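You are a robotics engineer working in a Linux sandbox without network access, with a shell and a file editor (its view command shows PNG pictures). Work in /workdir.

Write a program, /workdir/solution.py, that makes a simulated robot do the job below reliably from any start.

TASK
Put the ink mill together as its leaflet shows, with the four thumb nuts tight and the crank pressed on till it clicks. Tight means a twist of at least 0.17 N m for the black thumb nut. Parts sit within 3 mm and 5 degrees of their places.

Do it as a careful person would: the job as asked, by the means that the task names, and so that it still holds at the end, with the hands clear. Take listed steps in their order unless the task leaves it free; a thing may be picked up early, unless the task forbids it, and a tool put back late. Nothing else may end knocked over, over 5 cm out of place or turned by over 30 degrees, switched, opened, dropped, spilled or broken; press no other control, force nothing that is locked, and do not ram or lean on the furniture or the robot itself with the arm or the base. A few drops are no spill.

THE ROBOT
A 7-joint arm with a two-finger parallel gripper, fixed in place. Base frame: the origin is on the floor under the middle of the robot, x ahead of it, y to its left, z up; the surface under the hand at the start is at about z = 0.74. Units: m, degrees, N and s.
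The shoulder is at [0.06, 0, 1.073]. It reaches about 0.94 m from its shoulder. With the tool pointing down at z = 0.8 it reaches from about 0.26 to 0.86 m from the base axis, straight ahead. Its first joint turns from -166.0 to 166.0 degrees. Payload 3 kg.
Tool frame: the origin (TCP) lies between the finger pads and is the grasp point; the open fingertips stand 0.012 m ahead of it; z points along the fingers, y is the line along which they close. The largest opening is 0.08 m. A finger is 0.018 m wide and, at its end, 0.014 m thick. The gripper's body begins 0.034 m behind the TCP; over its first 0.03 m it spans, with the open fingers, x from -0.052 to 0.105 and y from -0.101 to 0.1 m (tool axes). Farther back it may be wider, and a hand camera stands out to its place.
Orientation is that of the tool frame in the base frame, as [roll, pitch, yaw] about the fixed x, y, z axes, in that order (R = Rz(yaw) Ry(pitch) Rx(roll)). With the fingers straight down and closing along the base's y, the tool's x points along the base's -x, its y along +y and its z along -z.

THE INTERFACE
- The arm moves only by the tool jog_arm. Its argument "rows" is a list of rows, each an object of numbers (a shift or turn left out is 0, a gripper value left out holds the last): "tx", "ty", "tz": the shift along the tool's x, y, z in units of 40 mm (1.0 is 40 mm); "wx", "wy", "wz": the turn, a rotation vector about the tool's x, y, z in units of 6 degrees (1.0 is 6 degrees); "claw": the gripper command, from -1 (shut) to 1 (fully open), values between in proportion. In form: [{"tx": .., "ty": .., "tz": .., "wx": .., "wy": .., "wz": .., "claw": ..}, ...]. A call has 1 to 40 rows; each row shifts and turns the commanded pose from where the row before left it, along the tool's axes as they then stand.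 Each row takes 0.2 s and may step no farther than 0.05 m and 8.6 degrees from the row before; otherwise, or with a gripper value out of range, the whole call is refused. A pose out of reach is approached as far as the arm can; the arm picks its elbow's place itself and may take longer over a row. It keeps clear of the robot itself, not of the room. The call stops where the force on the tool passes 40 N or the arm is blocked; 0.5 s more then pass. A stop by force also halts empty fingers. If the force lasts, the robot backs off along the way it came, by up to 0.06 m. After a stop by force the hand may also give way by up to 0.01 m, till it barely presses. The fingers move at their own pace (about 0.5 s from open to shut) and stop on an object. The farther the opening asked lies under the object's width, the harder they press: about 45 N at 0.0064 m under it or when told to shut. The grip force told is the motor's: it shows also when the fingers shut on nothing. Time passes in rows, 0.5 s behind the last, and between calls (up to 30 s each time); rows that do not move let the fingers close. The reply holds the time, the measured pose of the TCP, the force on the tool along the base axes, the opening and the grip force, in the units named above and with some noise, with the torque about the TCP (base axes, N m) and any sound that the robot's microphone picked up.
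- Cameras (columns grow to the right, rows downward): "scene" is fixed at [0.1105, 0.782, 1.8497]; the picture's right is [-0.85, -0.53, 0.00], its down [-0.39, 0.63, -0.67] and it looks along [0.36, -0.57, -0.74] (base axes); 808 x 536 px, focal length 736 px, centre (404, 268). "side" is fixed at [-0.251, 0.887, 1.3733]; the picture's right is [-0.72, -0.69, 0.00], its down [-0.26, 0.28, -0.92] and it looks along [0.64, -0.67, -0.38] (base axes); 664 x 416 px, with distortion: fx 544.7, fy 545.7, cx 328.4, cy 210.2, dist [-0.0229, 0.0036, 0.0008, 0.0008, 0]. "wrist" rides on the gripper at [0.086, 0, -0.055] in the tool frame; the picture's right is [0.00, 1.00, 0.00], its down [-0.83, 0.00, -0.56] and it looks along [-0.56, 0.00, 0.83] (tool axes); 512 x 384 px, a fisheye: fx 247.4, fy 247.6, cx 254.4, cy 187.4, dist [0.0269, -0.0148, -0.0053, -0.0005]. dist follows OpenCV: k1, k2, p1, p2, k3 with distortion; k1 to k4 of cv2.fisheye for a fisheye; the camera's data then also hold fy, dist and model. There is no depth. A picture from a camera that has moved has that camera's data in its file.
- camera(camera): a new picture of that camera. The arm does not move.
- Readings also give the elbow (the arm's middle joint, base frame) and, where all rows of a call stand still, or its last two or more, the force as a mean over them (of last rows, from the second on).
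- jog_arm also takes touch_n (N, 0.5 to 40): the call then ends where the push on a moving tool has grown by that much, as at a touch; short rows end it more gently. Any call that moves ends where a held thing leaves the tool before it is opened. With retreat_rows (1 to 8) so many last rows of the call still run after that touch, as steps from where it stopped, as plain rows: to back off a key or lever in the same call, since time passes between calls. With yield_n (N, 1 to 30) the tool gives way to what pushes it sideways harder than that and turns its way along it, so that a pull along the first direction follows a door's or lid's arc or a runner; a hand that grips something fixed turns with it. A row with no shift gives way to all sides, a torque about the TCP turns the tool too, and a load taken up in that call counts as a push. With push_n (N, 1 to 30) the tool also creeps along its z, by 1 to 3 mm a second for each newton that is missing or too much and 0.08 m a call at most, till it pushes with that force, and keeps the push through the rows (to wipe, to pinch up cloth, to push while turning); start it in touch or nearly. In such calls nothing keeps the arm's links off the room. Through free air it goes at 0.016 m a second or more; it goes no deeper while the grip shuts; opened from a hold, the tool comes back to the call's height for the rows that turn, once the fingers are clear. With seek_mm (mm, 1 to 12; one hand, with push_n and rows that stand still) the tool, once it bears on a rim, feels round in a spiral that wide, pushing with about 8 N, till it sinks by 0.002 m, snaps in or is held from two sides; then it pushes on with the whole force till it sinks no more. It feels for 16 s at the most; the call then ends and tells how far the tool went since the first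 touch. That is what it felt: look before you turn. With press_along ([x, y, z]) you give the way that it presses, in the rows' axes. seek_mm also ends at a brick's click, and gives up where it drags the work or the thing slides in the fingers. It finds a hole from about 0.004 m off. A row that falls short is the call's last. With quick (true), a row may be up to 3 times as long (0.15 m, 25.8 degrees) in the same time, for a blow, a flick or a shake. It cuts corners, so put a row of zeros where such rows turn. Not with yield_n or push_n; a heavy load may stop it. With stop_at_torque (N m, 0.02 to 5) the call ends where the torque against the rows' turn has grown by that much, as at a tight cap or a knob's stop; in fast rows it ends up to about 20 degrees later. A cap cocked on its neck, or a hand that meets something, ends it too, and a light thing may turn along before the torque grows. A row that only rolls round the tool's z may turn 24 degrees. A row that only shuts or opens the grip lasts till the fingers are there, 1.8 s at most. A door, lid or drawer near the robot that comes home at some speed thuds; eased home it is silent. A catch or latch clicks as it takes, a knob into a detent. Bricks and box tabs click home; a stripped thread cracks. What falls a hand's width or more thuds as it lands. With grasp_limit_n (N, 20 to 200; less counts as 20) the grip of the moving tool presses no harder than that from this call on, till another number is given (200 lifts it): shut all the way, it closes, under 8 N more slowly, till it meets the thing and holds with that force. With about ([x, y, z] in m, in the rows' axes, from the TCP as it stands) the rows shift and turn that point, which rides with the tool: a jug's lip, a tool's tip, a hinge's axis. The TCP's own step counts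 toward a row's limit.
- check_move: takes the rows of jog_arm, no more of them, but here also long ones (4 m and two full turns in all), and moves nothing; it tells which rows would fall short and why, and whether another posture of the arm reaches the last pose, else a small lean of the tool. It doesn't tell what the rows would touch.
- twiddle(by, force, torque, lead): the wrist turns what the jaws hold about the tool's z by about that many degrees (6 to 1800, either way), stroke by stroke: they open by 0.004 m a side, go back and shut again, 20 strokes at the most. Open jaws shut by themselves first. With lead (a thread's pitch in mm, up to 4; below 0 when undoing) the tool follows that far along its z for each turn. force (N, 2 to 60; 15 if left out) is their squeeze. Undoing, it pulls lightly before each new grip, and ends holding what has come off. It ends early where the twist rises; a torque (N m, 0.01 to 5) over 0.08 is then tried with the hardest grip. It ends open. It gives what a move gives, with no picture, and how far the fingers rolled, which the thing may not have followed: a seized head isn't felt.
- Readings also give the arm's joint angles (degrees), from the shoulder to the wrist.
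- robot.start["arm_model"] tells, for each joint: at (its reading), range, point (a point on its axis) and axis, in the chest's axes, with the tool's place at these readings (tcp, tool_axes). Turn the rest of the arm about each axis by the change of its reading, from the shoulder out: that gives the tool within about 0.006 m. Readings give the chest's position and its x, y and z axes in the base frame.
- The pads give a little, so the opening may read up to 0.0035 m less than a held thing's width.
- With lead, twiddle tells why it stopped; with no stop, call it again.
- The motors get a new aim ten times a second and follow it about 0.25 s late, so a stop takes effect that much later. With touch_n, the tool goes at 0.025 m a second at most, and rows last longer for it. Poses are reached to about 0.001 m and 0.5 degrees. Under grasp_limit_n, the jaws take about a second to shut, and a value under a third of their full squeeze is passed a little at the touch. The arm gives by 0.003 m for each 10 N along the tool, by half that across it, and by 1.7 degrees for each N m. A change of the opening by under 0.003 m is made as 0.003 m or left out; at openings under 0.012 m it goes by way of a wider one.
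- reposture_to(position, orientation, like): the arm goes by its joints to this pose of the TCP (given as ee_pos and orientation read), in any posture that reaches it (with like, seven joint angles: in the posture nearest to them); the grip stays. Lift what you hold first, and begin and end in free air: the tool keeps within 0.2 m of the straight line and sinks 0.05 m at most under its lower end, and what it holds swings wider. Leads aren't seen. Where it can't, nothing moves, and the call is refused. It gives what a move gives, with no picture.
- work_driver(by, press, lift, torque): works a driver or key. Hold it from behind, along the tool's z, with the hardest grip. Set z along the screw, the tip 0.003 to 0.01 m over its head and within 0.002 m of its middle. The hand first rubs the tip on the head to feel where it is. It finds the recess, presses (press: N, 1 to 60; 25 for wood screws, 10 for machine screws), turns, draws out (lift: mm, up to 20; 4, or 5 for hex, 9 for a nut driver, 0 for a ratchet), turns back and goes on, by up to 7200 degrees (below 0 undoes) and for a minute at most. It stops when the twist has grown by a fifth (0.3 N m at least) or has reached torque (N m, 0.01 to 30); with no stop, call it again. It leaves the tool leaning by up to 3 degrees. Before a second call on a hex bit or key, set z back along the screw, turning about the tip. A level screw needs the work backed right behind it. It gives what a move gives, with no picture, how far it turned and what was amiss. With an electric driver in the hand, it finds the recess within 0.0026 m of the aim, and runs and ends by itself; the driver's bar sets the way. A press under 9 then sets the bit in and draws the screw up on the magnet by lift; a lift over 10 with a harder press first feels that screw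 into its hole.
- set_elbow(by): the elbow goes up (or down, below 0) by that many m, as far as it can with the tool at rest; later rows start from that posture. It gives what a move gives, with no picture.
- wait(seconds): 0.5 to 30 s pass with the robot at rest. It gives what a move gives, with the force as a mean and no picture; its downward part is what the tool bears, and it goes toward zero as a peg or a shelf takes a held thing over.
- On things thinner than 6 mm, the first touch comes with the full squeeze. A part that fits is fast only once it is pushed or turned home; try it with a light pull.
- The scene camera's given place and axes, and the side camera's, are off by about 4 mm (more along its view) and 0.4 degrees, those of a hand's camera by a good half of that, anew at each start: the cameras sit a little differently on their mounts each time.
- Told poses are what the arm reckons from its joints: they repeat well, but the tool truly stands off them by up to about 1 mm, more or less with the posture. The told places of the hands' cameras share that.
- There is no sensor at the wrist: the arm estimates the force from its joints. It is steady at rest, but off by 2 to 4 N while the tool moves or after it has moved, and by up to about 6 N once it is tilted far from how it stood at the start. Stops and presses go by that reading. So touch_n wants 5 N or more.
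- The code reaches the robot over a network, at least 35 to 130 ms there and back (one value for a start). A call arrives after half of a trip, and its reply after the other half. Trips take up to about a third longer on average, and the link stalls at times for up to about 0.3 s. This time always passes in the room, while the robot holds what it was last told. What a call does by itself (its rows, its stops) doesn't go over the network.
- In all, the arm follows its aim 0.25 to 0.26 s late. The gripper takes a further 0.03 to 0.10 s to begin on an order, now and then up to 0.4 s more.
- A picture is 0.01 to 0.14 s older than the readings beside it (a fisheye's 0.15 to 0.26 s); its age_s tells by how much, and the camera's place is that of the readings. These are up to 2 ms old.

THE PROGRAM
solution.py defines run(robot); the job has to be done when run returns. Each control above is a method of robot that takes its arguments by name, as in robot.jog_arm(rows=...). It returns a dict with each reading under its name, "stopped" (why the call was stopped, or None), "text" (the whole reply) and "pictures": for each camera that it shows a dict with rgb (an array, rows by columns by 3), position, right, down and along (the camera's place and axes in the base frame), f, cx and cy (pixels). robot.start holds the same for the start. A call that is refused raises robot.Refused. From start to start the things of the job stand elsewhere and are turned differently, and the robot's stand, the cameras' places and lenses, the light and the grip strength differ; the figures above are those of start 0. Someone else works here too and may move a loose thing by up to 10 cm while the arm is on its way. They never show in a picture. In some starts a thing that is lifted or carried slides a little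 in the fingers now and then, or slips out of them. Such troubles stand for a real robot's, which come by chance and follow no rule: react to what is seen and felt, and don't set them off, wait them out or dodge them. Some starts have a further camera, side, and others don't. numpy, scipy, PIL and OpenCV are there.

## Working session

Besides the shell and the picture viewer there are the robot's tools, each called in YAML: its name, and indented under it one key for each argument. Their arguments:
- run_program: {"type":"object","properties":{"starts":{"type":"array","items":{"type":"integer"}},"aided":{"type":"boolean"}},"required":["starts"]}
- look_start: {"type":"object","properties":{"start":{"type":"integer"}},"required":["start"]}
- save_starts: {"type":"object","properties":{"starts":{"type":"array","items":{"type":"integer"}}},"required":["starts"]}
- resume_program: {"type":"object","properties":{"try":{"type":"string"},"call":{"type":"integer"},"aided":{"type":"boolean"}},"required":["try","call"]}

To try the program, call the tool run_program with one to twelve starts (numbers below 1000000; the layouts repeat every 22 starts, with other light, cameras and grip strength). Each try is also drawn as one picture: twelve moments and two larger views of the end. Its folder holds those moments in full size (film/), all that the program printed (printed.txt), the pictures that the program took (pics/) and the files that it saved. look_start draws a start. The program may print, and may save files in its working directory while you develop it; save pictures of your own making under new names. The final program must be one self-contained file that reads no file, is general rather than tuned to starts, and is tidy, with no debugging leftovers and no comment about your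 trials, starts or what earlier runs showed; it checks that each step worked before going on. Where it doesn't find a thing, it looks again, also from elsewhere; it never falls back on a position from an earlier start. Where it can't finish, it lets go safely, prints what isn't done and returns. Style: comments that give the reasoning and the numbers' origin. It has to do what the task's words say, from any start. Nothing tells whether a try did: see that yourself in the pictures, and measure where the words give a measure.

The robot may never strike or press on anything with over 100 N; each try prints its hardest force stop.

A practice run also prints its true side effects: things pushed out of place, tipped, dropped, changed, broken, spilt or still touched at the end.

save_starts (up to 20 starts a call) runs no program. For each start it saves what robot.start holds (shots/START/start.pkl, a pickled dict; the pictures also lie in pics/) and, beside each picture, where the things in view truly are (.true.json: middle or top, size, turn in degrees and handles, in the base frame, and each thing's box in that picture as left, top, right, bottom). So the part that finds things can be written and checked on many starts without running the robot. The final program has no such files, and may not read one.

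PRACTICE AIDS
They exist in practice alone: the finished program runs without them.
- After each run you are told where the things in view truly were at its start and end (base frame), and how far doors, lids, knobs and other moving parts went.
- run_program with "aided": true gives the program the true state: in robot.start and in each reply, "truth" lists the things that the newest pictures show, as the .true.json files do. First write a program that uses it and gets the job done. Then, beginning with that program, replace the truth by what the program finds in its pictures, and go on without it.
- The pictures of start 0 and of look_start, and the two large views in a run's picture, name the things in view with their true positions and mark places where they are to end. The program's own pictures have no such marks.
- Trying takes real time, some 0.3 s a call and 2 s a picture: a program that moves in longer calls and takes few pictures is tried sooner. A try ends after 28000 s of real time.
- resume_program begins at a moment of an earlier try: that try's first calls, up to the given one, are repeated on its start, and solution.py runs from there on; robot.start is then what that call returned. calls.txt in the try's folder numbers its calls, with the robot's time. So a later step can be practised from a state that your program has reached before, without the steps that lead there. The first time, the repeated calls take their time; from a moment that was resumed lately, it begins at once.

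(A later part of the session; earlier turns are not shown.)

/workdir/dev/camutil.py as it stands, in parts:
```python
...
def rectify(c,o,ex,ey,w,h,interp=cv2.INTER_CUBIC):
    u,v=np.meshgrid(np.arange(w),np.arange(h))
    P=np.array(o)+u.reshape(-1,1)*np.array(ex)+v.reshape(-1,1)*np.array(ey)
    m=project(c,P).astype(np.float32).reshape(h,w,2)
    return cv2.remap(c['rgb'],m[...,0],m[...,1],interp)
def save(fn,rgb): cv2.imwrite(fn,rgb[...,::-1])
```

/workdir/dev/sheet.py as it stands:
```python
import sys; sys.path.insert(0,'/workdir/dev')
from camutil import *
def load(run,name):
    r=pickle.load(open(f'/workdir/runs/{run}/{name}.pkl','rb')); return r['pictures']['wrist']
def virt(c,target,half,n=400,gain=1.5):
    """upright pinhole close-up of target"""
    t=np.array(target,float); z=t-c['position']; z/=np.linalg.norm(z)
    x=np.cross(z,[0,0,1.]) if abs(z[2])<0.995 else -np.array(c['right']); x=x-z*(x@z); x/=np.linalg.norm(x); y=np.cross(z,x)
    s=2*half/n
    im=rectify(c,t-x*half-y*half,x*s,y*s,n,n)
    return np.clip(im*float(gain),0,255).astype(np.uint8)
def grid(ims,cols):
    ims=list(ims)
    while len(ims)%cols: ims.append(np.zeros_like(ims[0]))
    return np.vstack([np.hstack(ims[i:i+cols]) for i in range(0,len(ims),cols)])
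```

View /workdir/pics/a.png

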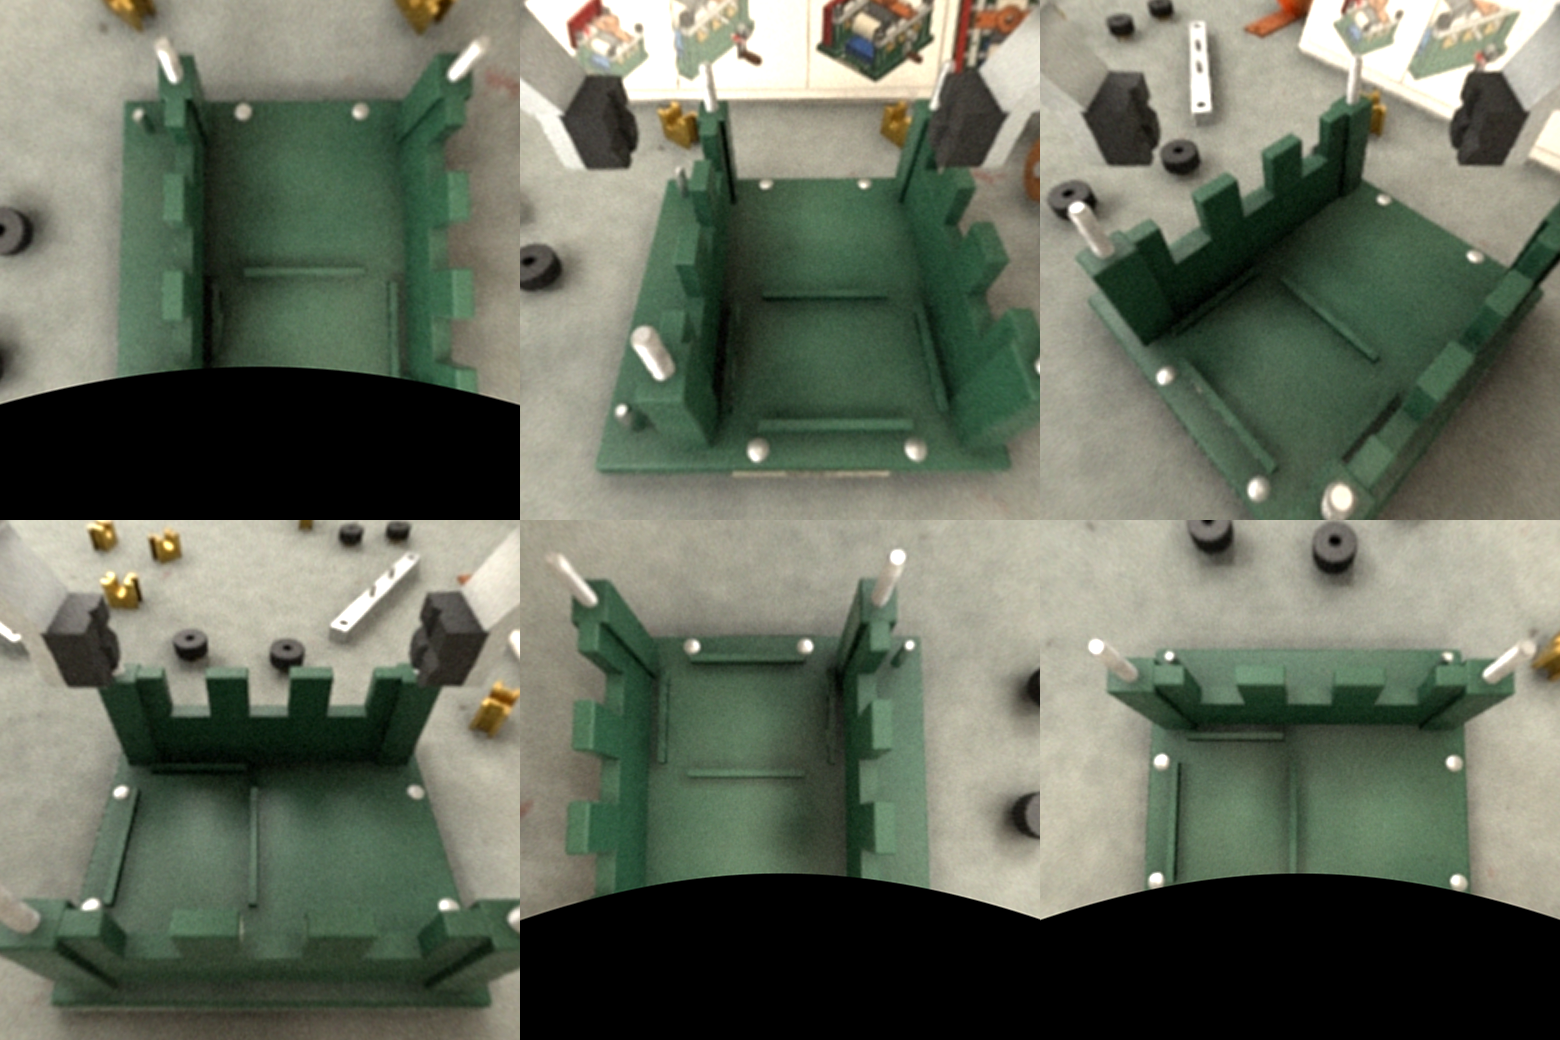

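View /workdir/pics/b.png

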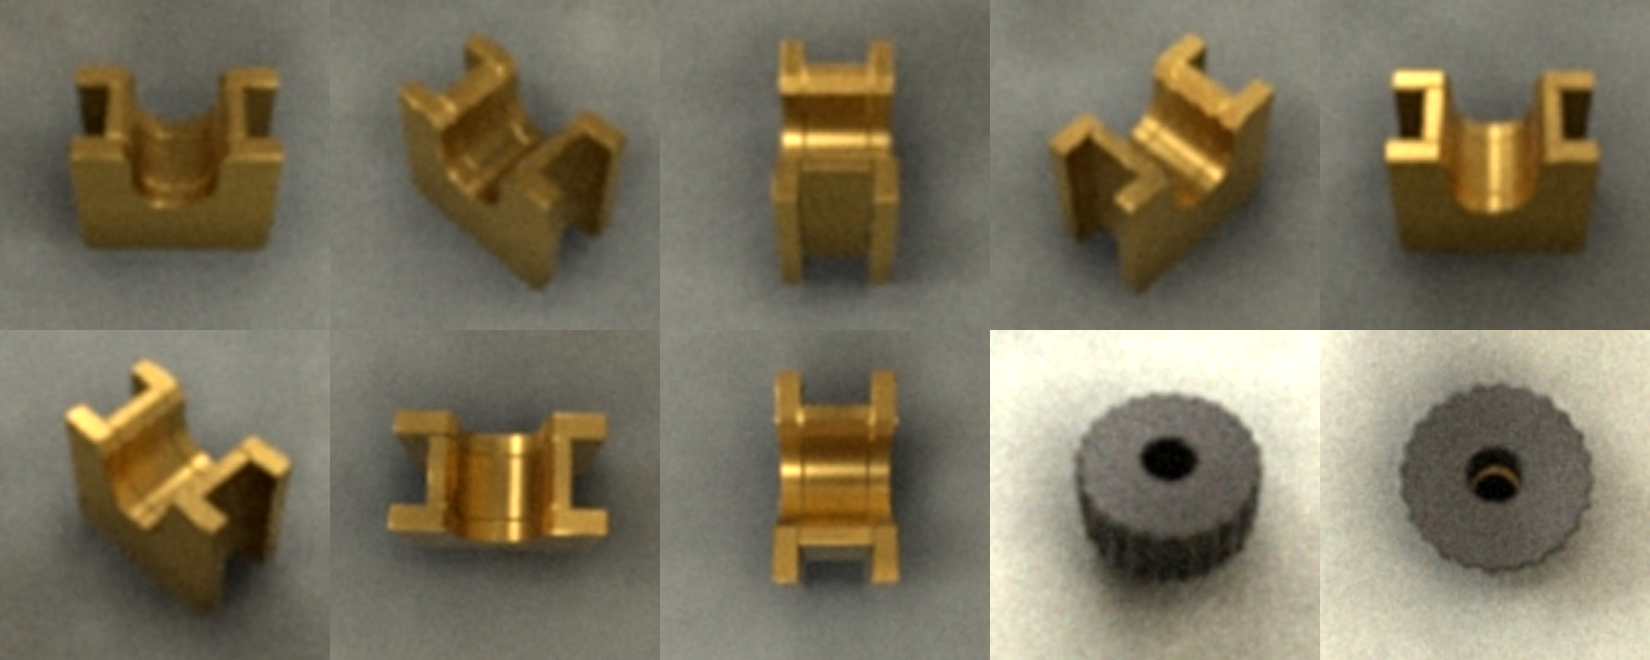

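```bash
cd /workdir && python3 -c "
import sys; sys.path.insert(0,'dev')
from sheet import *
r='003_start0'
save('pics/a.png',grid([virt(load(r,f'crank{i}'),(0.439,-0.304,0.748),0.045,330,1.8) for i in range(9)]+[virt(load(r,f'dish{i}'),(0.429,-0.026,0.748),0.055,330,1.8) for i in (0,1,3)],4))
save('pics/b.png',grid([virt(load(r,f'bar{i}'),(0.432,0.198,0.751),0.085,500) for i in (0,1)]+[virt(load(r,f'guard{i}'),(0.706,-0.366,0.777),0.09,500) for i in (1,)]+[virt(load(r,f'roll{i}'),(0.72,-0.225,0.764),0.11,500) for i in (0,2,3)],3))
"
```

```text
(no output)
```

View /workdir/pics/a.png

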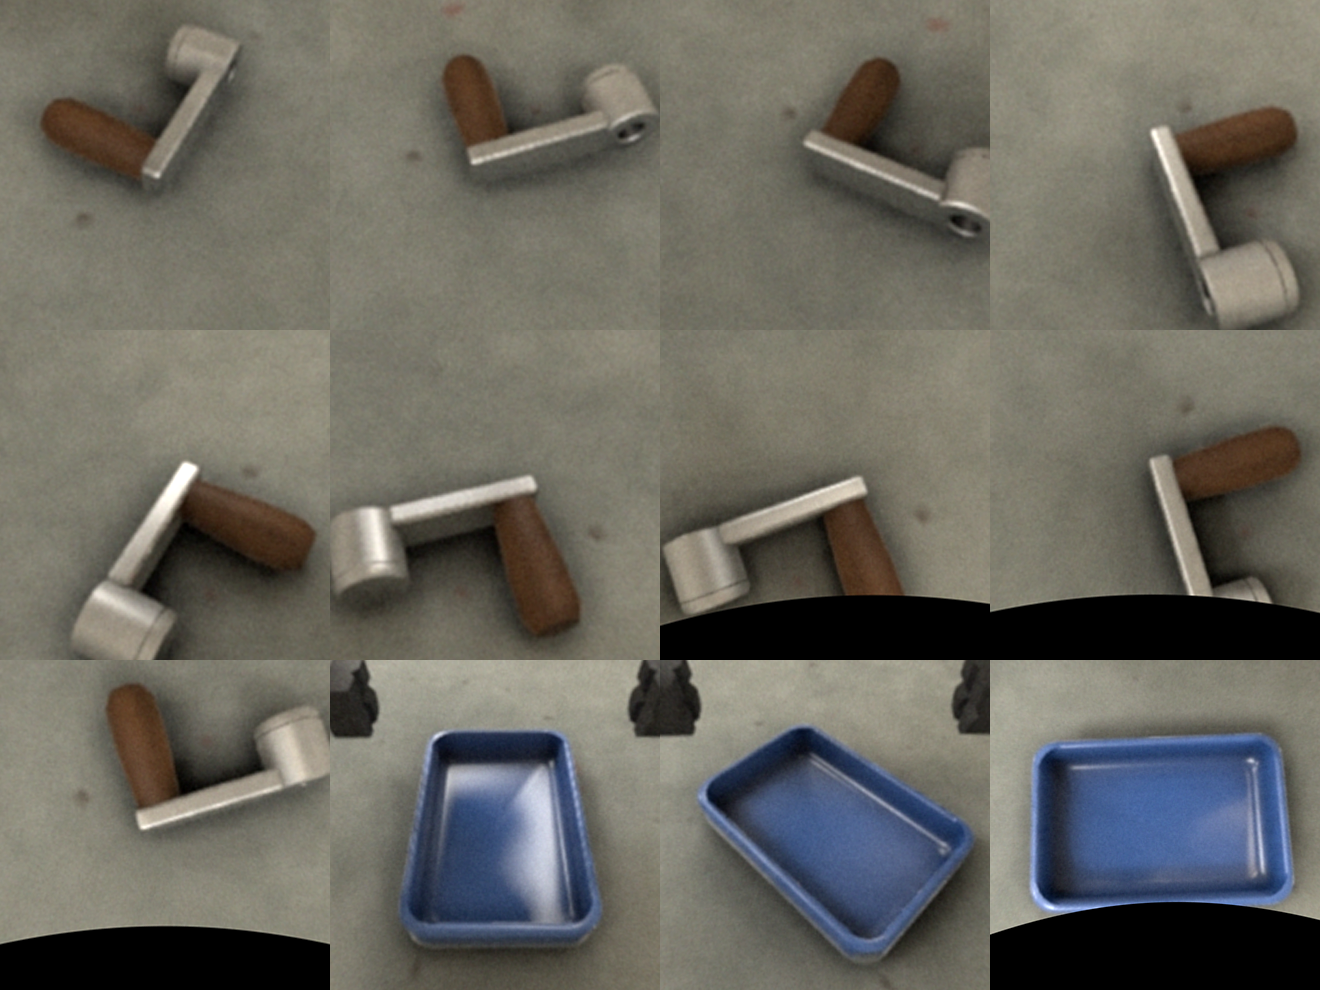

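View /workdir/pics/b.png

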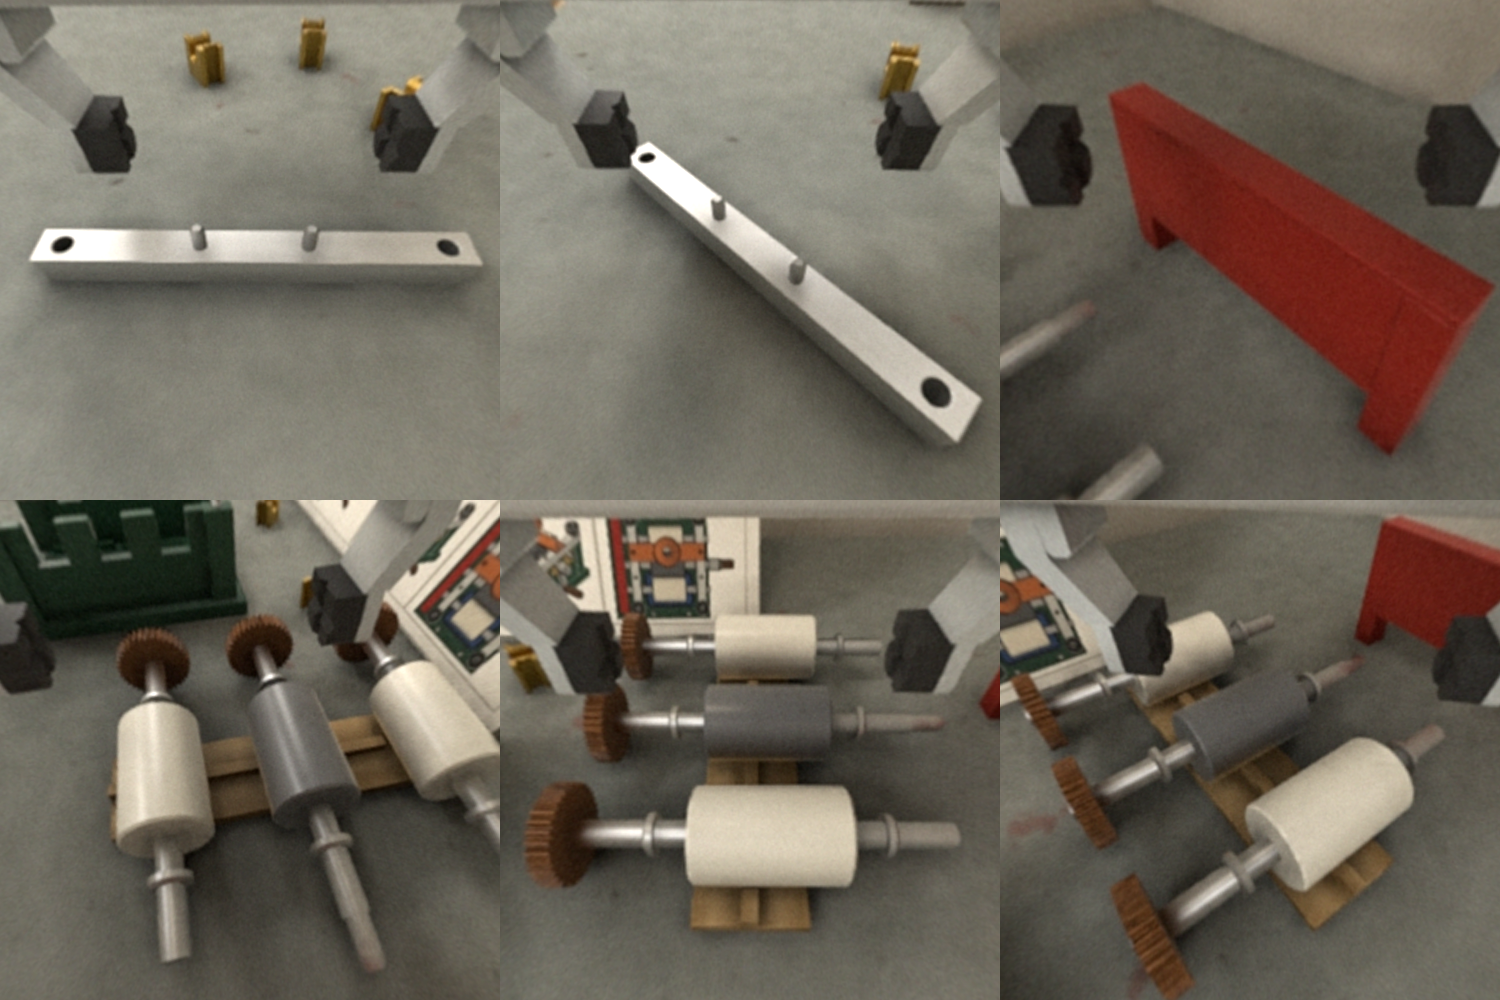

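```bash
cd /workdir && cat >> dev/sheet.py <<'EOF'
def ortho(c,o,ex,ey,hx,hy,s=0.00025,gain=1.8,tick=0.01):
    """plane through o; picture right=ex, picture up=ey; ticks labelled in mm"""
    o=np.array(o,float); ex=np.array(ex,float); ey=np.array(ey,float)
    w,h=int(2*hx/s),int(2*hy/s)
    im=np.clip(rectify(c,o-ex*hx+ey*hy,ex*s,-ey*s,w,h)*float(gain),0,255).astype(np.uint8)
    for i in range(-int(hx/tick),int(hx/tick)+1):
        u=int(round((hx+i*tick)/s))
        cv2.putText(im,str(round(i*tick*1000)),(u-8,10),0,0.33,(255,255,0),1)
        for j in range(-int(hy/tick),int(hy/tick)+1):
            v=int(round((hy-j*tick)/s))
            cv2.circle(im,(u,v),1,(255,0,255) if i and j else (255,255,0),-1)
            if i==0: cv2.putText(im,str(round(j*tick*1000)),(0,v+3),0,0.33,(255,255,0),1)
    return im
EOF
python3 -c "
import sys; sys.path.insert(0,'dev')
from sheet import *
from scipy import ndimage as ndi
r='003_start0'
# blob triangulation of screws
C=[load(r,f'frame{i}') for i in range(12)]
for nm,P in [('scr',(0.592,0.028,0.751)),('scr',(0.592,-0.028,0.751)),('scr',(0.742,0.028,0.751)),('scr',(0.742,-0.028,0.751))]:
    pass
save('pics/a.png',np.hstack([ortho(C[1],(0.665,0,0.75),(0,-1,0),(1,0,0),0.095,0.1),ortho(C[5],(0.665,0,0.75),(0,-1,0),(1,0,0),0.095,0.1)]))
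import json
for i in range(20):
    seen={}
    for c in ['scene','wrist','side']:
      for t in json.load(open(f'shots/{i}/pics/000_{c}.true.json'))['things']:
        seen[tuple(t['centre'])]=t
    rr=sorted([(round(float(np.hypot(t['centre'][0]-0.06,t['centre'][1])),2),t['name'].split()[-1]) for t in seen.values()])
    print(i,rr[:1],rr[-4:])
"
```

```text
0 [(0.37, 'dish')] [(0.76, 'block'), (0.78, 'roller'), (0.82, 'nut'), (0.88, 'hopper')]
1 [(0.42, 'nut')] [(0.8, 'block'), (0.83, 'roller'), (0.85, 'guard'), (0.85, 'hopper')]
2 [(0.43, 'bar')] [(0.74, 'hopper'), (0.74, 'roller'), (0.77, 'block'), (0.85, 'bar')]
3 [(0.41, 'hopper')] [(0.71, 'block'), (0.71, 'roller'), (0.77, 'roller'), (0.84, 'guard')]
4 [(0.32, 'block')] [(0.76, 'roller'), (0.79, 'guard'), (0.79, 'roller'), (0.84, 'hopper')]
5 [(0.46, 'block')] [(0.75, 'hopper'), (0.76, 'roller'), (0.8, 'guard'), (0.81, 'roller')]
6 [(0.34, 'block')] [(0.72, 'block'), (0.72, 'block'), (0.76, 'roller'), (0.78, 'guard')]
7 [(0.51, 'block')] [(0.83, 'block'), (0.84, 'roller'), (0.85, 'block'), (0.87, 'guard')]
8 [(0.37, 'block')] [(0.77, 'block'), (0.77, 'roller'), (0.79, 'roller'), (0.87, 'guard')]
9 [(0.3, 'bar')] [(0.76, 'block'), (0.76, 'block'), (0.79, 'guard'), (0.84, 'hopper')]
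10 [(0.43, 'dish')] [(0.8, 'roller'), (0.82, 'hopper'), (0.87, 'block'), (0.87, 'guard')]
11 [(0.37, 'bar')] [(0.78, 'block'), (0.78, 'roller'), (0.83, 'roller'), (0.89, 'guard')]
12 [(0.39, 'nut')] [(0.75, 'bar'), (0.77, 'block'), (0.78, 'nut'), (0.85, 'dish')]
13 [(0.41, 'bar')] [(0.74, 'roller'), (0.75, 'block'), (0.79, 'roller'), (0.88, 'guard')]
14 [(0.39, 'block')] [(0.76, 'roller'), (0.83, 'roller'), (0.86, 'block'), (0.86, 'hopper')]
15 [(0.5, 'block')] [(0.8, 'block'), (0.8, 'roller'), (0.83, 'hopper'), (0.9, 'guard')]
16 [(0.4, 'block')] [(0.77, 'block'), (0.78, 'roller'), (0.79, 'hopper'), (0.84, 'guard')]
17 [(0.48, 'block')] [(0.82, 'block'), (0.84, 'roller'), (0.86, 'bar'), (0.89, 'guard')]
18 [(0.32, 'block')] [(0.79, 'block'), (0.79, 'roller'), (0.87, 'guard'), (0.88, 'dish')]
19 [(0.48, 'dish')] [(0.78, 'roller'), (0.82, 'hopper'), (0.83, 'roller'), (0.86, 'nut')]
```

View /workdir/pics/a.png

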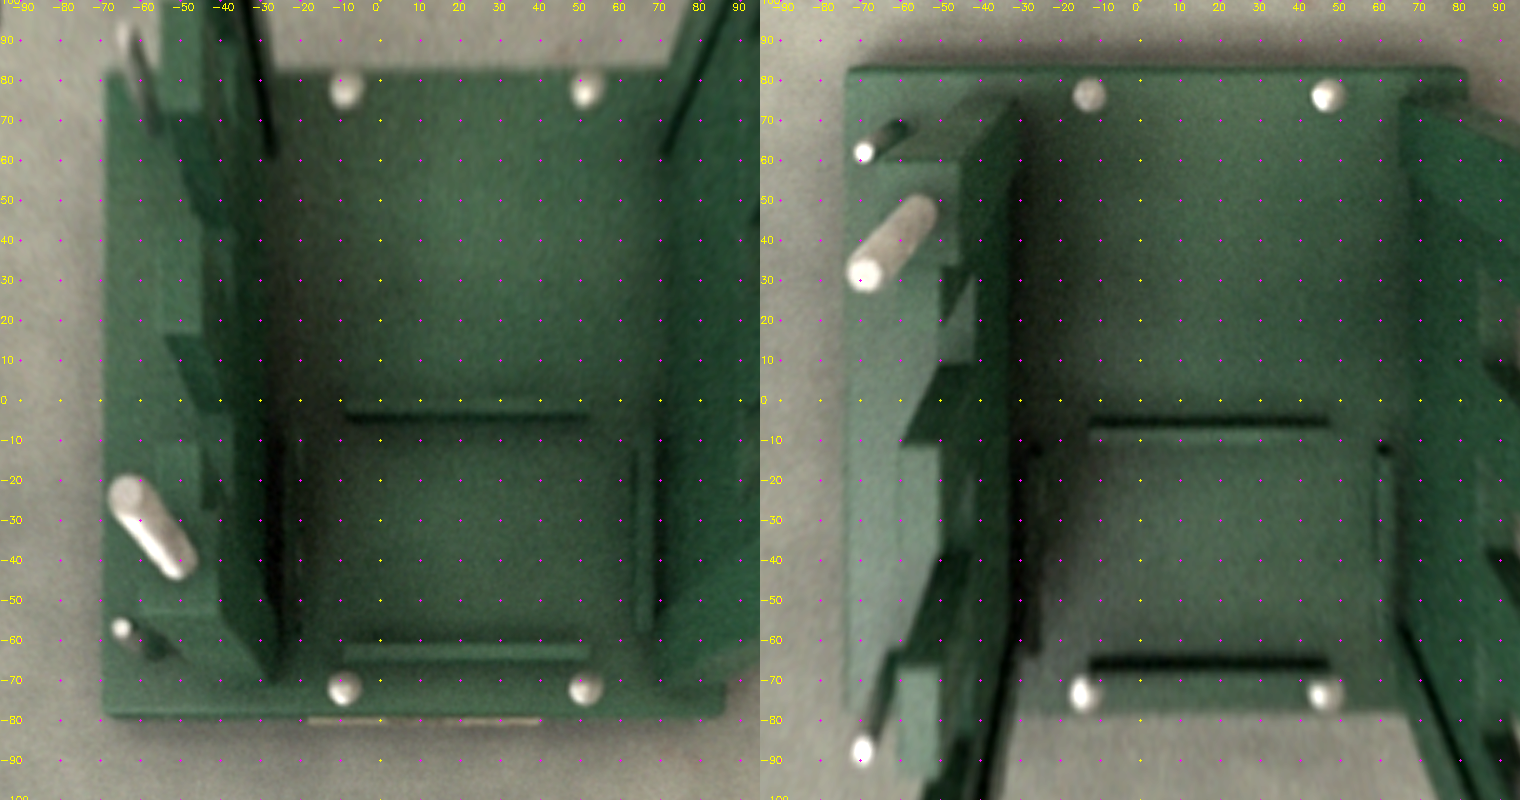

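```bash
cd /workdir && python3 -c "
import sys; sys.path.insert(0,'dev')
from sheet import *
r='003_start0'
C=[load(r,f'frame{i}') for i in range(12)]
for c in C: c['position']=c['position']+0.0022*np.array(c['right'])
a=ortho(C[3],(0.667,-0.019+0.052,0.78),(1,0,0),(0,0,1),0.09,0.05,s=0.00015,gain=2.5)
b=ortho(C[7],(0.667,-0.019,0.80),(1,0,0),(0,1,0),0.09,0.075,s=0.00015,gain=2.0)[:520]
save('pics/a.png',np.vstack([a,b]))
"
```

```text
(no output)
```

View /workdir/pics/a.png

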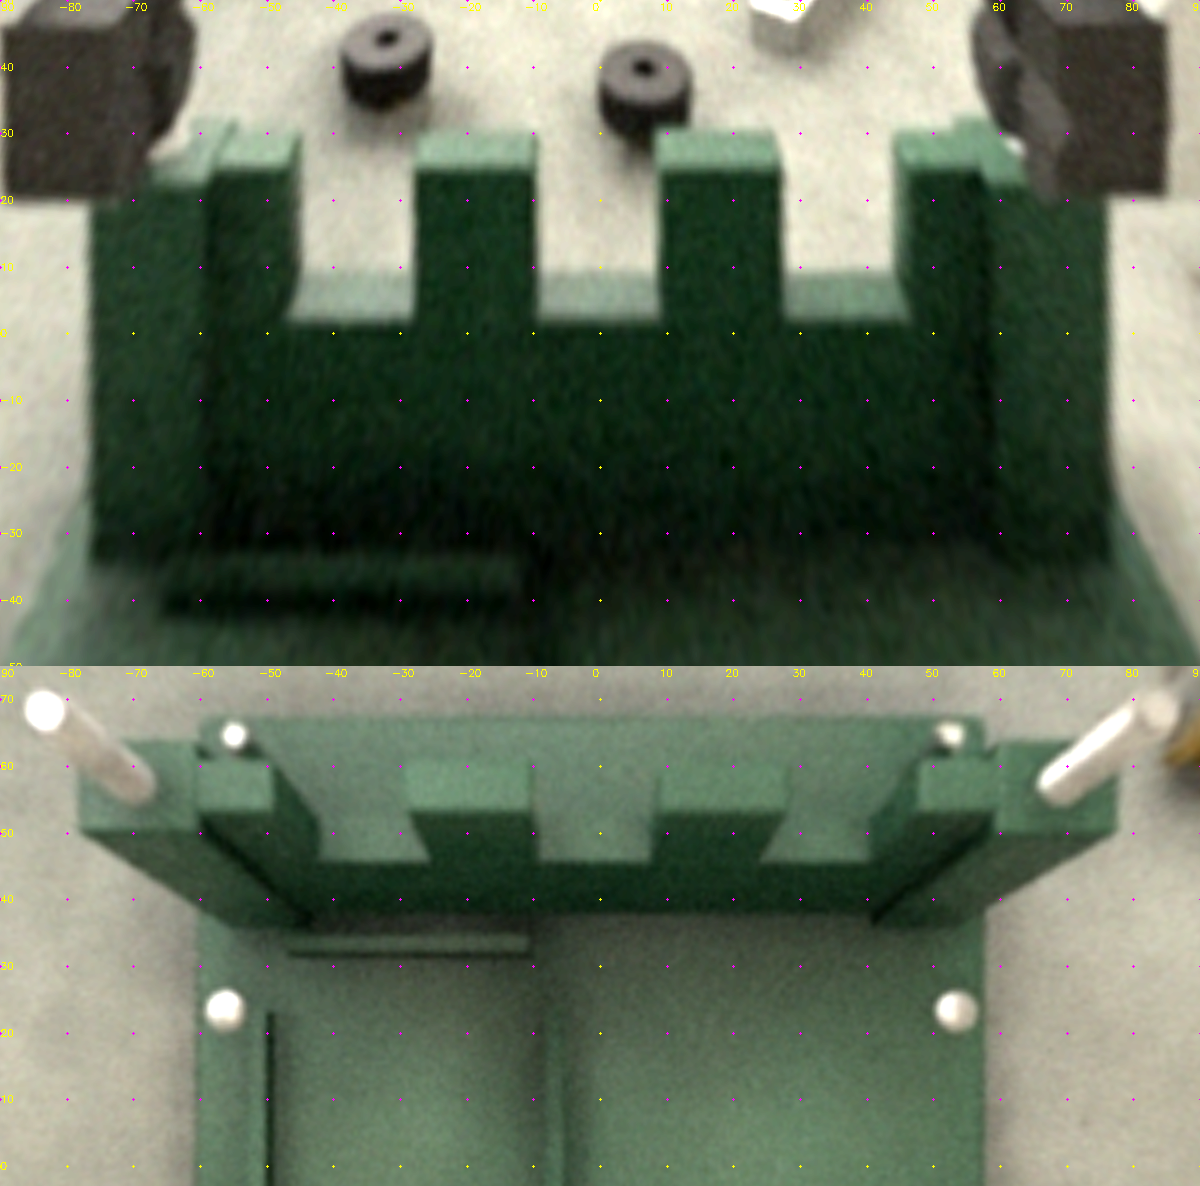

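```bash
cd /workdir && cat > dev/p1_geom.py <<'EOF'
import itertools

import cv2
import numpy as np
from scipy.spatial import ConvexHull, cKDTree
from scipy.spatial.transform import Rotation

MM = 0.001
EX, EY, EZ = np.eye(3)


# ---------------------------------------------------------------- poses

def unit(v):
    v = np.asarray(v, float)
    return v / np.maximum(np.linalg.norm(v, axis=-1, keepdims=True), 1e-12)


def pose(p=(0, 0, 0), R=None):
    T = np.eye(4)
    T[:3, 3] = p
    if R is not None:
        T[:3, :3] = R
    return T


def shift(x=0.0, y=0.0, z=0.0):
    return pose((x, y, z))


def turn(axis, degrees):
    return pose(R=Rotation.from_rotvec(unit(axis) * degrees, degrees=True).as_matrix())


def inv(T):
    return pose(-T[:3, :3].T @ T[:3, 3], T[:3, :3].T)


def apply(T, points):
    return np.asarray(points, float) @ T[:3, :3].T + T[:3, 3]


def motion(x):
    """The pose given by six numbers: a shift (m) and a rotation vector (rad)."""
    return pose(x[:3], Rotation.from_rotvec(x[3:6]).as_matrix())


def numbers(T):
    return np.r_[T[:3, 3], Rotation.from_matrix(T[:3, :3]).as_rotvec()]


def gap(A, B):
    """How far two poses lie apart, in m and in degrees."""
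    x = numbers(inv(A) @ B)
    return np.linalg.norm(x[:3]), np.degrees(np.linalg.norm(x[3:]))


def angle(a, b):
    return np.degrees(np.arccos(np.clip(unit(a) @ unit(b), -1, 1)))


def heading(v):
    return np.degrees(np.arctan2(v[1], v[0]))


def across(v):
    """Two unit vectors square to v and to each other."""
    a = unit(np.cross(v, EZ if abs(unit(v)[2]) < 0.9 else EX))
    return a, np.cross(unit(v), a)


# ---------------------------------------------------------------- shapes

class Shape:
    """A rigid thing: convex solids, and the edges by which a camera knows it.

    It is built from measures in mm and kept in m.
    """

    def __init__(self, spacing=1.5):
        self.spacing = spacing * MM
        self.solids, self.rods, self._edges = [], [], []

    def hull(self, corners):
        corners = np.array(corners, float) * MM
        planes = ConvexHull(corners).equations
        planes = planes[np.sort(np.unique(planes.round(7), axis=0, return_index=True)[1])]
        self.solids.append((corners, planes))

    def line(self, a, b, crease=False):
        a, b = np.array(a, float) * MM, np.array(b, float) * MM
        n = max(1, int(np.linalg.norm(b - a) / self.spacing + 0.3))
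        points = a + np.outer((np.arange(n) + 0.5) / n, b - a)
        self._edges.append((points, np.tile(unit(b - a), (n, 1)), np.full(n, crease)))

    def arc(self, centre, u, v, radius, start=0, end=360):
        n = max(2, int(np.radians(end - start) * radius * MM / min(self.spacing, MM) + 0.3))
        a = np.radians(start + (end - start) * (np.arange(n) + 0.5) / n)[:, None]
        points = (np.array(centre) + radius * (np.cos(a) * u + np.sin(a) * v)) * MM
        self._edges.append((points, np.cos(a) * v - np.sin(a) * u, np.zeros(n, bool)))

    def box(self, x, y, z, edges=True):
        corners = np.array(list(itertools.product(x, y, z)), float)
        self.hull(corners)
        for i, j in itertools.combinations(range(8), 2):
            if edges and i ^ j in (1, 2, 4):
                self.line(corners[i], corners[j], crease=True)

    def rod(self, a, b, ra, rb=None, rims=(0, 1)):
        a, b, rb = np.array(a, float), np.array(b, float), ra if rb is None else rb
        u, v = across(b - a)
        ring = np.array([np.cos(t) * u + np.sin(t) * v for t in np.arange(16) * np.pi / 8])
        self.hull(np.r_[a + ra * ring, b + rb * ring])
        self.rods.append((a * MM, b * MM, ra * MM, rb * MM))
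        for k in rims:
            self.arc((a, b)[k], u, v, (ra, rb)[k])

    def done(self):
        """Finishes the shape. Seams between flush boxes are no edges and are dropped."""
        self.corners = np.concatenate([c for c, _ in self.solids])
        if self._edges:
            points, tangents, crease = (np.concatenate(a) for a in zip(*self._edges))
            u, v = np.roll(tangents, 1, axis=1), np.roll(tangents, 2, axis=1)
            filled = sum(self.depth(points + 0.2 * MM * (i * u + j * v)) > 0
                         for i in (-1, 1) for j in (-1, 1))
            keep = ~crease | (filled % 2 == 1)
            self.points, self.tangents = points[keep], tangents[keep]
        return self

    def depth(self, points):
        """How deep points lie inside; below zero, how far outside at least."""
        return np.max([-(points @ p[:, :3].T + p[:, 3]).max(1) for _, p in self.solids], axis=0)

    def hides(self, points, eye, grow=-0.12 * MM):
        """Which points the shape, grown by a margin, hides from the eye."""
        hidden = np.zeros(len(points), bool)
        rays = points - eye
        ways = unit(rays)
        for corners, planes in self.solids:
            middle = corners.mean(0)
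            reach = np.linalg.norm(corners - middle, axis=1).max() + 2 * abs(grow)
            off = np.sum((middle - eye) ** 2) - (ways @ (middle - eye)) ** 2
            near = np.flatnonzero((off < reach ** 2) & ~hidden)
            rate = rays[near] @ planes[:, :3].T
            t = (grow - planes[:, :3] @ eye - planes[:, 3]) / np.where(rate == 0, 1e-15, rate)
            enter = np.where(rate < 0, t, 0).max(1)
            leave = np.where(rate >= 0, t, 1).min(1)
            hidden[near] = np.maximum(enter, 0) < np.minimum(leave, 1)
        return hidden

    def outline(self, eye):
        """Points and tangents of all edges, with the flanks of the rods as the eye sees them."""
        points, tangents = [self.points], [self.tangents]
        for a, b, ra, rb in self.rods:
            length, axis = np.linalg.norm(b - a), unit(b - a)
            along = (eye - a) @ axis
            away = eye - a - along * axis
            cos = np.clip((ra + (rb - ra) * along / length) / np.linalg.norm(away), -1, 1)
            n = max(1, int(length / self.spacing + 0.3))
            for side in (-1, 1):
                out = cos * unit(away) + side * np.sqrt(1 - cos ** 2) * np.cross(axis, unit(away))
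                first, last = a + ra * out, b + rb * out
                points.append(first + np.outer((np.arange(n) + 0.5) / n, last - first))
                tangents.append(np.tile(unit(last - first), (n, 1)))
        return np.concatenate(points), np.concatenate(tangents)


# ---------------------------------------------------------------- pictures

class View:
    """A picture with its camera. `mount` corrects the camera's told place."""

    def __init__(self, picture, mount=np.eye(4)):
        self.rgb = np.ascontiguousarray(picture["rgb"])
        axes = np.array([picture["right"], picture["down"], picture["along"]], float).T
        self.told = pose(picture["position"], Rotation.from_matrix(axes).as_matrix())
        self.T = self.told @ mount
        self.focal = np.array([picture["f"], picture.get("fy", picture["f"])])
        self.centre = np.array([picture["cx"], picture["cy"]])
        self.fisheye = picture.get("model") == "fisheye"
        self.dist = np.array(picture.get("dist", np.zeros(5)), float)
        self.size = np.array(self.rgb.shape[1::-1])
        self.smooth = cv2.GaussianBlur(self.rgb.astype(np.float32), (0, 0), 0.6)

    @property
    def eye(self):
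        return self.T[:3, 3]

    def _stretch(self, t):
        k = self.dist
        return 1 + t ** 2 * (k[0] + t ** 2 * (k[1] + t ** 2 * (k[2] + t ** 2 * k[3])))

    def pixels(self, q):
        """Pixels of points that are given in the camera's axes."""
        if self.fisheye:
            r = np.maximum(np.hypot(q[..., 0], q[..., 1]), 1e-12)
            t = np.minimum(np.arctan2(r, q[..., 2]), 1.4)
            xy = q[..., :2] * (t * self._stretch(t) / r)[..., None]
        else:
            xy = q[..., :2] / np.maximum(q[..., 2:], 1e-6)
            r2 = np.minimum(np.sum(xy ** 2, axis=-1, keepdims=True), 2)
            xy = xy * (1 + r2 * (self.dist[0] + r2 * self.dist[1]))
        return xy * self.focal + self.centre

    def project(self, points):
        return self.pixels(apply(inv(self.T), points))

    def rays(self, pixels):
        xy = (np.asarray(pixels, float) - self.centre) / self.focal
        bent = np.maximum(np.linalg.norm(xy, axis=-1, keepdims=True), 1e-9)
        t = bent
        for _ in range(8):
            t = bent / (self._stretch(t) if self.fisheye
                        else 1 + t ** 2 * (self.dist[0] + t ** 2 * self.dist[1]))
        t = t if self.fisheye else np.arctan(t)
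        return np.concatenate([xy / bent * np.sin(t), np.cos(t)], axis=-1) @ self.T[:3, :3].T

    def on_level(self, pixels, z):
        rays = self.rays(pixels)
        return self.eye + rays * (z - self.eye[2]) / np.minimum(rays[..., 2:], -1e-3)

    def inside(self, pixels, margin=3):
        ok = np.all((pixels > margin) & (pixels < self.size - 1 - margin), axis=-1)
        if self.fisheye:  # its picture fades to black outside a circle
            ok &= np.linalg.norm(pixels - self.centre, axis=-1) < 1.03 * self.focal[0] - margin
        return ok

    def sample(self, pixels, image=None):
        """Colours (or another image's values) between the pixels."""
        image = self.smooth if image is None else image
        flat = np.asarray(pixels, np.float32).reshape(-1, 2)
        padded = np.zeros((len(flat) // 1024 + 1, 1024, 2), np.float32)
        padded.reshape(-1, 2)[:len(flat)] = flat
        out = cv2.remap(image, padded, None, cv2.INTER_CUBIC, borderMode=cv2.BORDER_REPLICATE)
        return out.reshape((-1,) + image.shape[2:])[:len(flat)].reshape(
            np.shape(pixels)[:-1] + image.shape[2:])


class Edges:
    """The visible edges of a posed shape, matched to the edges in a picture.

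    Each edge point looks along its normal for the steepest change of colour,
    up to `reach` pixels away, and prefers a near one.
    """

    def __init__(self, view, shape, T, reach, cover=()):
        eye = apply(inv(T), view.eye)
        points, tangents = shape.outline(eye)
        world = apply(T, points)
        at = view.project(world)
        keep = np.flatnonzero(view.inside(at, 4))
        keep = keep[~shape.hides(points[keep], eye)]
        for other, place in cover:
            back = inv(place)
            keep = keep[~other.hides(apply(back, world[keep]), apply(back, view.eye), 0.7 * MM)]
        way = view.project(apply(T, points[keep] + 1e-4 * tangents[keep])) - at[keep]
        self.view, self.index, self.points = view, keep, points[keep]
        at, along = at[keep], unit(way)
        self.normals = along[:, ::-1] * [1, -1]

        steps = np.arange(-reach - 1, reach + 1.01, 0.5)
        line = at[:, None] + steps[:, None] * self.normals[:, None]
        profile = np.mean([view.sample(line + s * along[:, None]) for s in (-1.5, 0, 1.5)], axis=0)
        slope = np.linalg.norm(profile[:, 2:] - profile[:, :-2], axis=2)
        steps = steps[2:-2]
        left, mid, right = slope[:, :-2], slope[:, 1:-1], slope[:, 2:]
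        merit = np.where((mid > left) & (mid >= right), np.sqrt(mid), 0)
        merit = merit * np.exp(-0.5 * (steps / (0.6 * reach)) ** 2)
        best = (np.arange(len(at)), merit.argmax(1))
        bend = np.minimum(left[best] - 2 * mid[best] + right[best], -1e-6)
        self.offset = steps[best[1]] + np.clip(0.25 * (left[best] - right[best]) / bend, -0.3, 0.3)
        self.found = at + self.offset[:, None] * self.normals
        self.strength = np.where(merit[best] > 0, mid[best], 0)

        # Grain gives slopes of about 4. An edge seen end-on tells little, and
        # two edges that lie nearer together than the blur pull at each other.
        self.weight = self.strength ** 2 / (self.strength ** 2 + 8.0 ** 2)
        scale = 1e-4 * view.focal[0] / np.linalg.norm(world[keep] - view.eye, axis=1)
        self.share = np.minimum(np.linalg.norm(way, axis=1) / scale, 1)
        if len(at):
            i, j = cKDTree(at).query_pairs(4.0, output_type="ndarray").T
            apart = np.abs(np.sum((at[i] - at[j]) * self.normals[i], axis=1))
            crowded = (apart > 0.6) & (apart < 3) & (np.abs(np.sum(along[i] * along[j], 1)) > 0.8)
            self.share[np.unique(np.r_[i[crowded], j[crowded]])] *= 0.15
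        self.weight *= self.share

    def misses(self, T, camera=None, points=None):
        """Pixels by which the edges of the shape at T miss those found."""
        camera = self.view.T if camera is None else camera
        at = self.view.pixels(apply(inv(camera) @ T, self.points if points is None else points))
        return np.sum((at - self.found) * self.normals, axis=1)

    def support(self, T):
        """The share of the edges that the picture bears out."""
        hit = (np.abs(self.misses(T)) < 1.0) & (self.strength > 6)
        return np.sum(self.share * hit) / max(np.sum(self.share), 1e-9)


def solve(misses, weight, x, spread, scale, rounds=4):
    """Robust least squares. `spread` is how far each unknown is expected from zero.

    Gives the unknowns and their covariance. Neighbouring edge points share
    their errors, so each counts as good to one pixel only.
    """
    x, spread = np.array(x, float), np.asarray(spread, float)
    r = misses(x)
    J = np.array([(misses(x + 1e-6 * e) - r) / 1e-6 for e in np.eye(len(x))]).T
    for _ in range(rounds):
        w = weight / (1 + (r / scale) ** 2) ** 2
        cov = np.linalg.inv(J.T @ (w[:, None] * J) + np.diag(spread ** -2))
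        step = -cov @ (J.T @ (w * r) + x / spread ** 2)
        x, r = x + step, r + J @ step
    return x, cov
EOF
cat > dev/metro.py <<'EOF'
import sys,pickle; sys.path.insert(0,'/workdir/dev')
from p1_geom import *
from sheet import load,grid,save,ortho,virt
np.set_printoptions(precision=2,suppress=True,linewidth=150)
TOOL_CAM=pose((0.086,0,-0.055),Rotation.from_matrix(np.array([[0,1,0],[-0.8267,0,-0.5627],[-0.5627,0,0.8267]]).T).as_matrix())
def fingers(w=80):
    s=Shape()
    for k in (-1,1):
        s.hull([(x,k*(w/2+y),z) for x,y,z in itertools.product((-10,10),(-2,16),(-10,13))]+[(x,k*(w/2+y),-40) for x in(-12,12) for y in (0,28)])
    s.box((-20,20),(-105,105),(-70,-33),False)
    return s.done()
FING=fingers()
def overlay(v,items,target,half,n=500,gain=1.6):
    """items: list of Edges,T"""
    t=np.array(target,float); z=unit(t-v.eye)
    x=unit(np.cross(z,EZ)) if abs(z[2])<0.995 else unit(-v.T[:3,0]+z*(v.T[:3,0]@z)); y=np.cross(z,x)
    g=(np.arange(n)+0.5)/n*2-1
    P=t+half*(g[None,:,None]*x+g[:,None,None]*y)
    im=np.clip(v.sample(v.project(P),v.rgb).astype(float)*gain,0,255).astype(np.uint8)
    im=np.ascontiguousarray(im)
    for e,T in items:
        W=apply(T,e.points)-v.eye; W=W/(W@z)[:,None]*((t-v.eye)@z)
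        uv=np.c_[W@x,W@y]/half*n/2+n/2-0.5
        m=e.misses(T)
        for p,mm,s in zip(uv,m,e.strength):
            cv2.circle(im,(int(p[0]*16),int(p[1]*16)),12,(0,255,255) if abs(mm)<0.8 and s>6 else (255,0,0),-1,cv2.LINE_AA,4)
    return im
def fitdims(build,d0,pics,T0,mount,free=None,fitmount=False,posefree=(0,1,5),reaches=(6,4,3,2,2,2),cover=None,verbose=True,widths=None):
    keys=[k for k in d0 if free is None or k in free]; d=dict(d0); T=T0.copy(); pf=list(posefree)
    for reach in reaches:
        vs=[View(p,mount) for p in pics]; s=build(d)
        es=[Edges(v,s,T,reach,[(FING if widths is None else fingers(widths[i]),v.told@inv(TOOL_CAM))]+(cover or [])) for i,v in enumerate(vs)]
        base=[s.outline(apply(inv(T),v.eye))[0] for v in vs]
        D=[]
        for k in keys:
            for eps in (1e-3,-1e-3,3e-5):
                s2=build({**d,k:d[k]+eps}); o=[s2.outline(apply(inv(T),v.eye))[0] for v in vs]
                if o[0].shape==base[0].shape and np.abs(o[0]-base[0]).max()<1e-4: break
            else: print('bad',k); o=base
            D.append([((a-b)/eps*1000)[e.index] for a,b,e in zip(o,base,es)])
        def un(x):
            y=np.zeros(6); y[pf]=x[:len(pf)]
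            return T@motion(y),mount@motion(x[len(pf):len(pf)+6]),x[len(pf)+6:]
        def mis(x):
            Tn,M,dd=un(x)
            return np.concatenate([e.misses(Tn,e.view.told@M,e.points+sum(dd[j]*D[j][i] for j in range(len(keys)))) for i,e in enumerate(es)])
        sp=np.r_[[0.01 if i<3 else 0.1 for i in pf],np.array([3e-3]*3+[0.01]*3)*(1 if fitmount else 1e-5),[0.002 if reach<5 else 2e-4]*len(keys)]
        x,cov=solve(mis,np.concatenate([e.weight for e in es]),np.zeros(len(sp)),sp,reach*0.45,6)
        T,mount,dd=un(x)
        for k,v in zip(keys,dd): d[k]+=v*1000
    r=mis(x); w=np.concatenate([e.weight for e in es])
    sd=np.sqrt(np.diag(cov))[len(pf)+6:]*1000
    if verbose:
        print('pose',T[:3,3]*1000,Rotation.from_matrix(T[:3,:3]).as_euler('xyz',degrees=True),'mount',numbers(mount)[:3]*1000,np.degrees(numbers(mount)[3:]),'med|r|',np.median(np.abs(r[w>0.3])).round(3))
        print(' '.join(f'{k}={d[k]:.2f}({e:.2f})' for k,e in zip(keys,sd)))
    vs=[View(p,mount) for p in pics]; s=build(d)
    es=[Edges(v,s,T,2,[(FING if widths is None else fingers(widths[i]),v.told@inv(TOOL_CAM))]+(cover or [])) for i,v in enumerate(vs)]
    return d,T,mount,es
EOF
cat > dev/m_frame.py <<'EOF'
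from metro import *
D=dict(bx=80,by0=-65,by1=90,bz=10,wy=55,wt=4,top=64,floor=42,pitch=36.5,slot=9.3,px0=58,px1=74,pw=7,ptop=64,sx=66,sr=3,stop=86,gx=66,gy=78,gr=2.5,gtop=26,rx0=-65,rx1=-6,rt=3,rz=14,ry=30,qy=42,qx0=-60,qx1=-12,scx=75,scy=30,scr=4.2,scz=11.5)
def build(d):
    g=type('G',(),d); s=Shape(2.0)
    s.box((-g.bx,g.bx),(g.by0,g.by1),(0,g.bz))
    for k in (-1,1):
        y=sorted((k*(g.wy-g.wt),k*(g.wy+g.wt)))
        s.box((-g.px0,g.px0),y,(g.bz,g.floor))
        for j in (-1,1):
            s.box(sorted((j*g.slot,j*(g.pitch-g.slot))),y,(g.floor,g.top))
            s.box(sorted((j*(g.pitch+g.slot),j*g.px0)),y,(g.floor,g.top))
            s.box(sorted((j*g.px0,j*g.px1)),(k*g.wy-g.pw,k*g.wy+g.pw),(g.bz,g.top))
            s.rod((j*g.sx,k*g.wy,g.top),(j*g.sx,k*g.wy,g.stop),g.sr)
            s.arc((j*g.scx,k*g.scy,g.scz),EX,EY,g.scr)
        s.rod((k*g.gx,g.gy,g.bz),(k*g.gx,g.gy,g.gtop),g.gr)
        s.box((g.qx0,g.qx1),sorted((k*g.qy,k*(g.qy+g.rt))),(g.bz,g.rz))
    s.box((g.rx0-g.rt,g.rx0),(-g.ry,g.ry),(g.bz,g.rz))
    s.box((g.rx1,g.rx1+g.rt),(-g.ry,g.ry),(g.bz,g.rz))
    return s.done()
if __name__=='__main__':
    pics=[load('003_start0',f'frame{i}') for i in range(12)]
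    d,T,M,es=fitdims(build,D,pics,shift(0.667,-0.019,0.74),shift(0.0022,0,0),fitmount=True,reaches=(6,5,4,3,3,2,2,2))
    pickle.dump((d,T,M),open('frame0.pkl','wb'))
    save('../pics/a.png',grid([overlay(es[i].view,[(es[i],T)],T[:3,3]+[0,0,.035],0.115,750,2) for i in (2,3)],2))
    print([round(e.support(T),2) for e in es])
EOF
cd dev && time python3 m_frame.py
```

```text
bad wy
bad wt
bad pw
bad wy
bad wt
bad pw
bad wy
bad wt
bad pw
bad wy
bad wt
bad pw
bad wy
bad wt
bad pw
bad wy
bad wt
bad pw
bad wy
bad wt
bad pw
bad wy
bad wt
bad pw
pose [667.1  -19.33 740.  ] [ 0.  0. -0.] mount [ 0.74 -3.21 -0.62] [-0.23  0.39  0.05] med|r| 0.48
bx=82.61(0.07) by0=-66.60(0.10) by1=92.36(0.07) bz=5.88(0.62) wy=55.00(2.00) wt=4.00(2.00) top=63.15(0.60) floor=40.54(0.61) pitch=37.51(0.05) slot=9.59(0.04) px0=57.91(0.08) px1=75.54(0.05) pw=7.00(2.00) ptop=64.00(2.00) sx=66.87(0.06) sr=2.89(0.04) stop=85.03(0.62) gx=66.90(0.13) gy=78.72(0.12) gr=1.98(0.09) gtop=26.80(0.65) rx0=-66.22(2.00) rx1=-5.64(2.00) rt=-0.05(2.00) rz=10.81(0.94) ry=30.22(0.37) qy=45.01(2.00) qx0=-62.60(0.91) qx1=-12.97(0.41) scx=75.85(0.14) scy=30.36(0.11) scr=3.74(0.08) scz=6.99(0.64)
[np.float64(0.46), np.float64(0.58), np.float64(0.69), np.float64(0.61), np.float64(0.71), np.float64(0.65), np.float64(0.49), np.float64(0.27), np.float64(0.45), np.float64(0.58), np.float64(0.34), np.float64(0.59)]
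real	0m13.548s
user	0m14.346s
sys	0m0.220s
```

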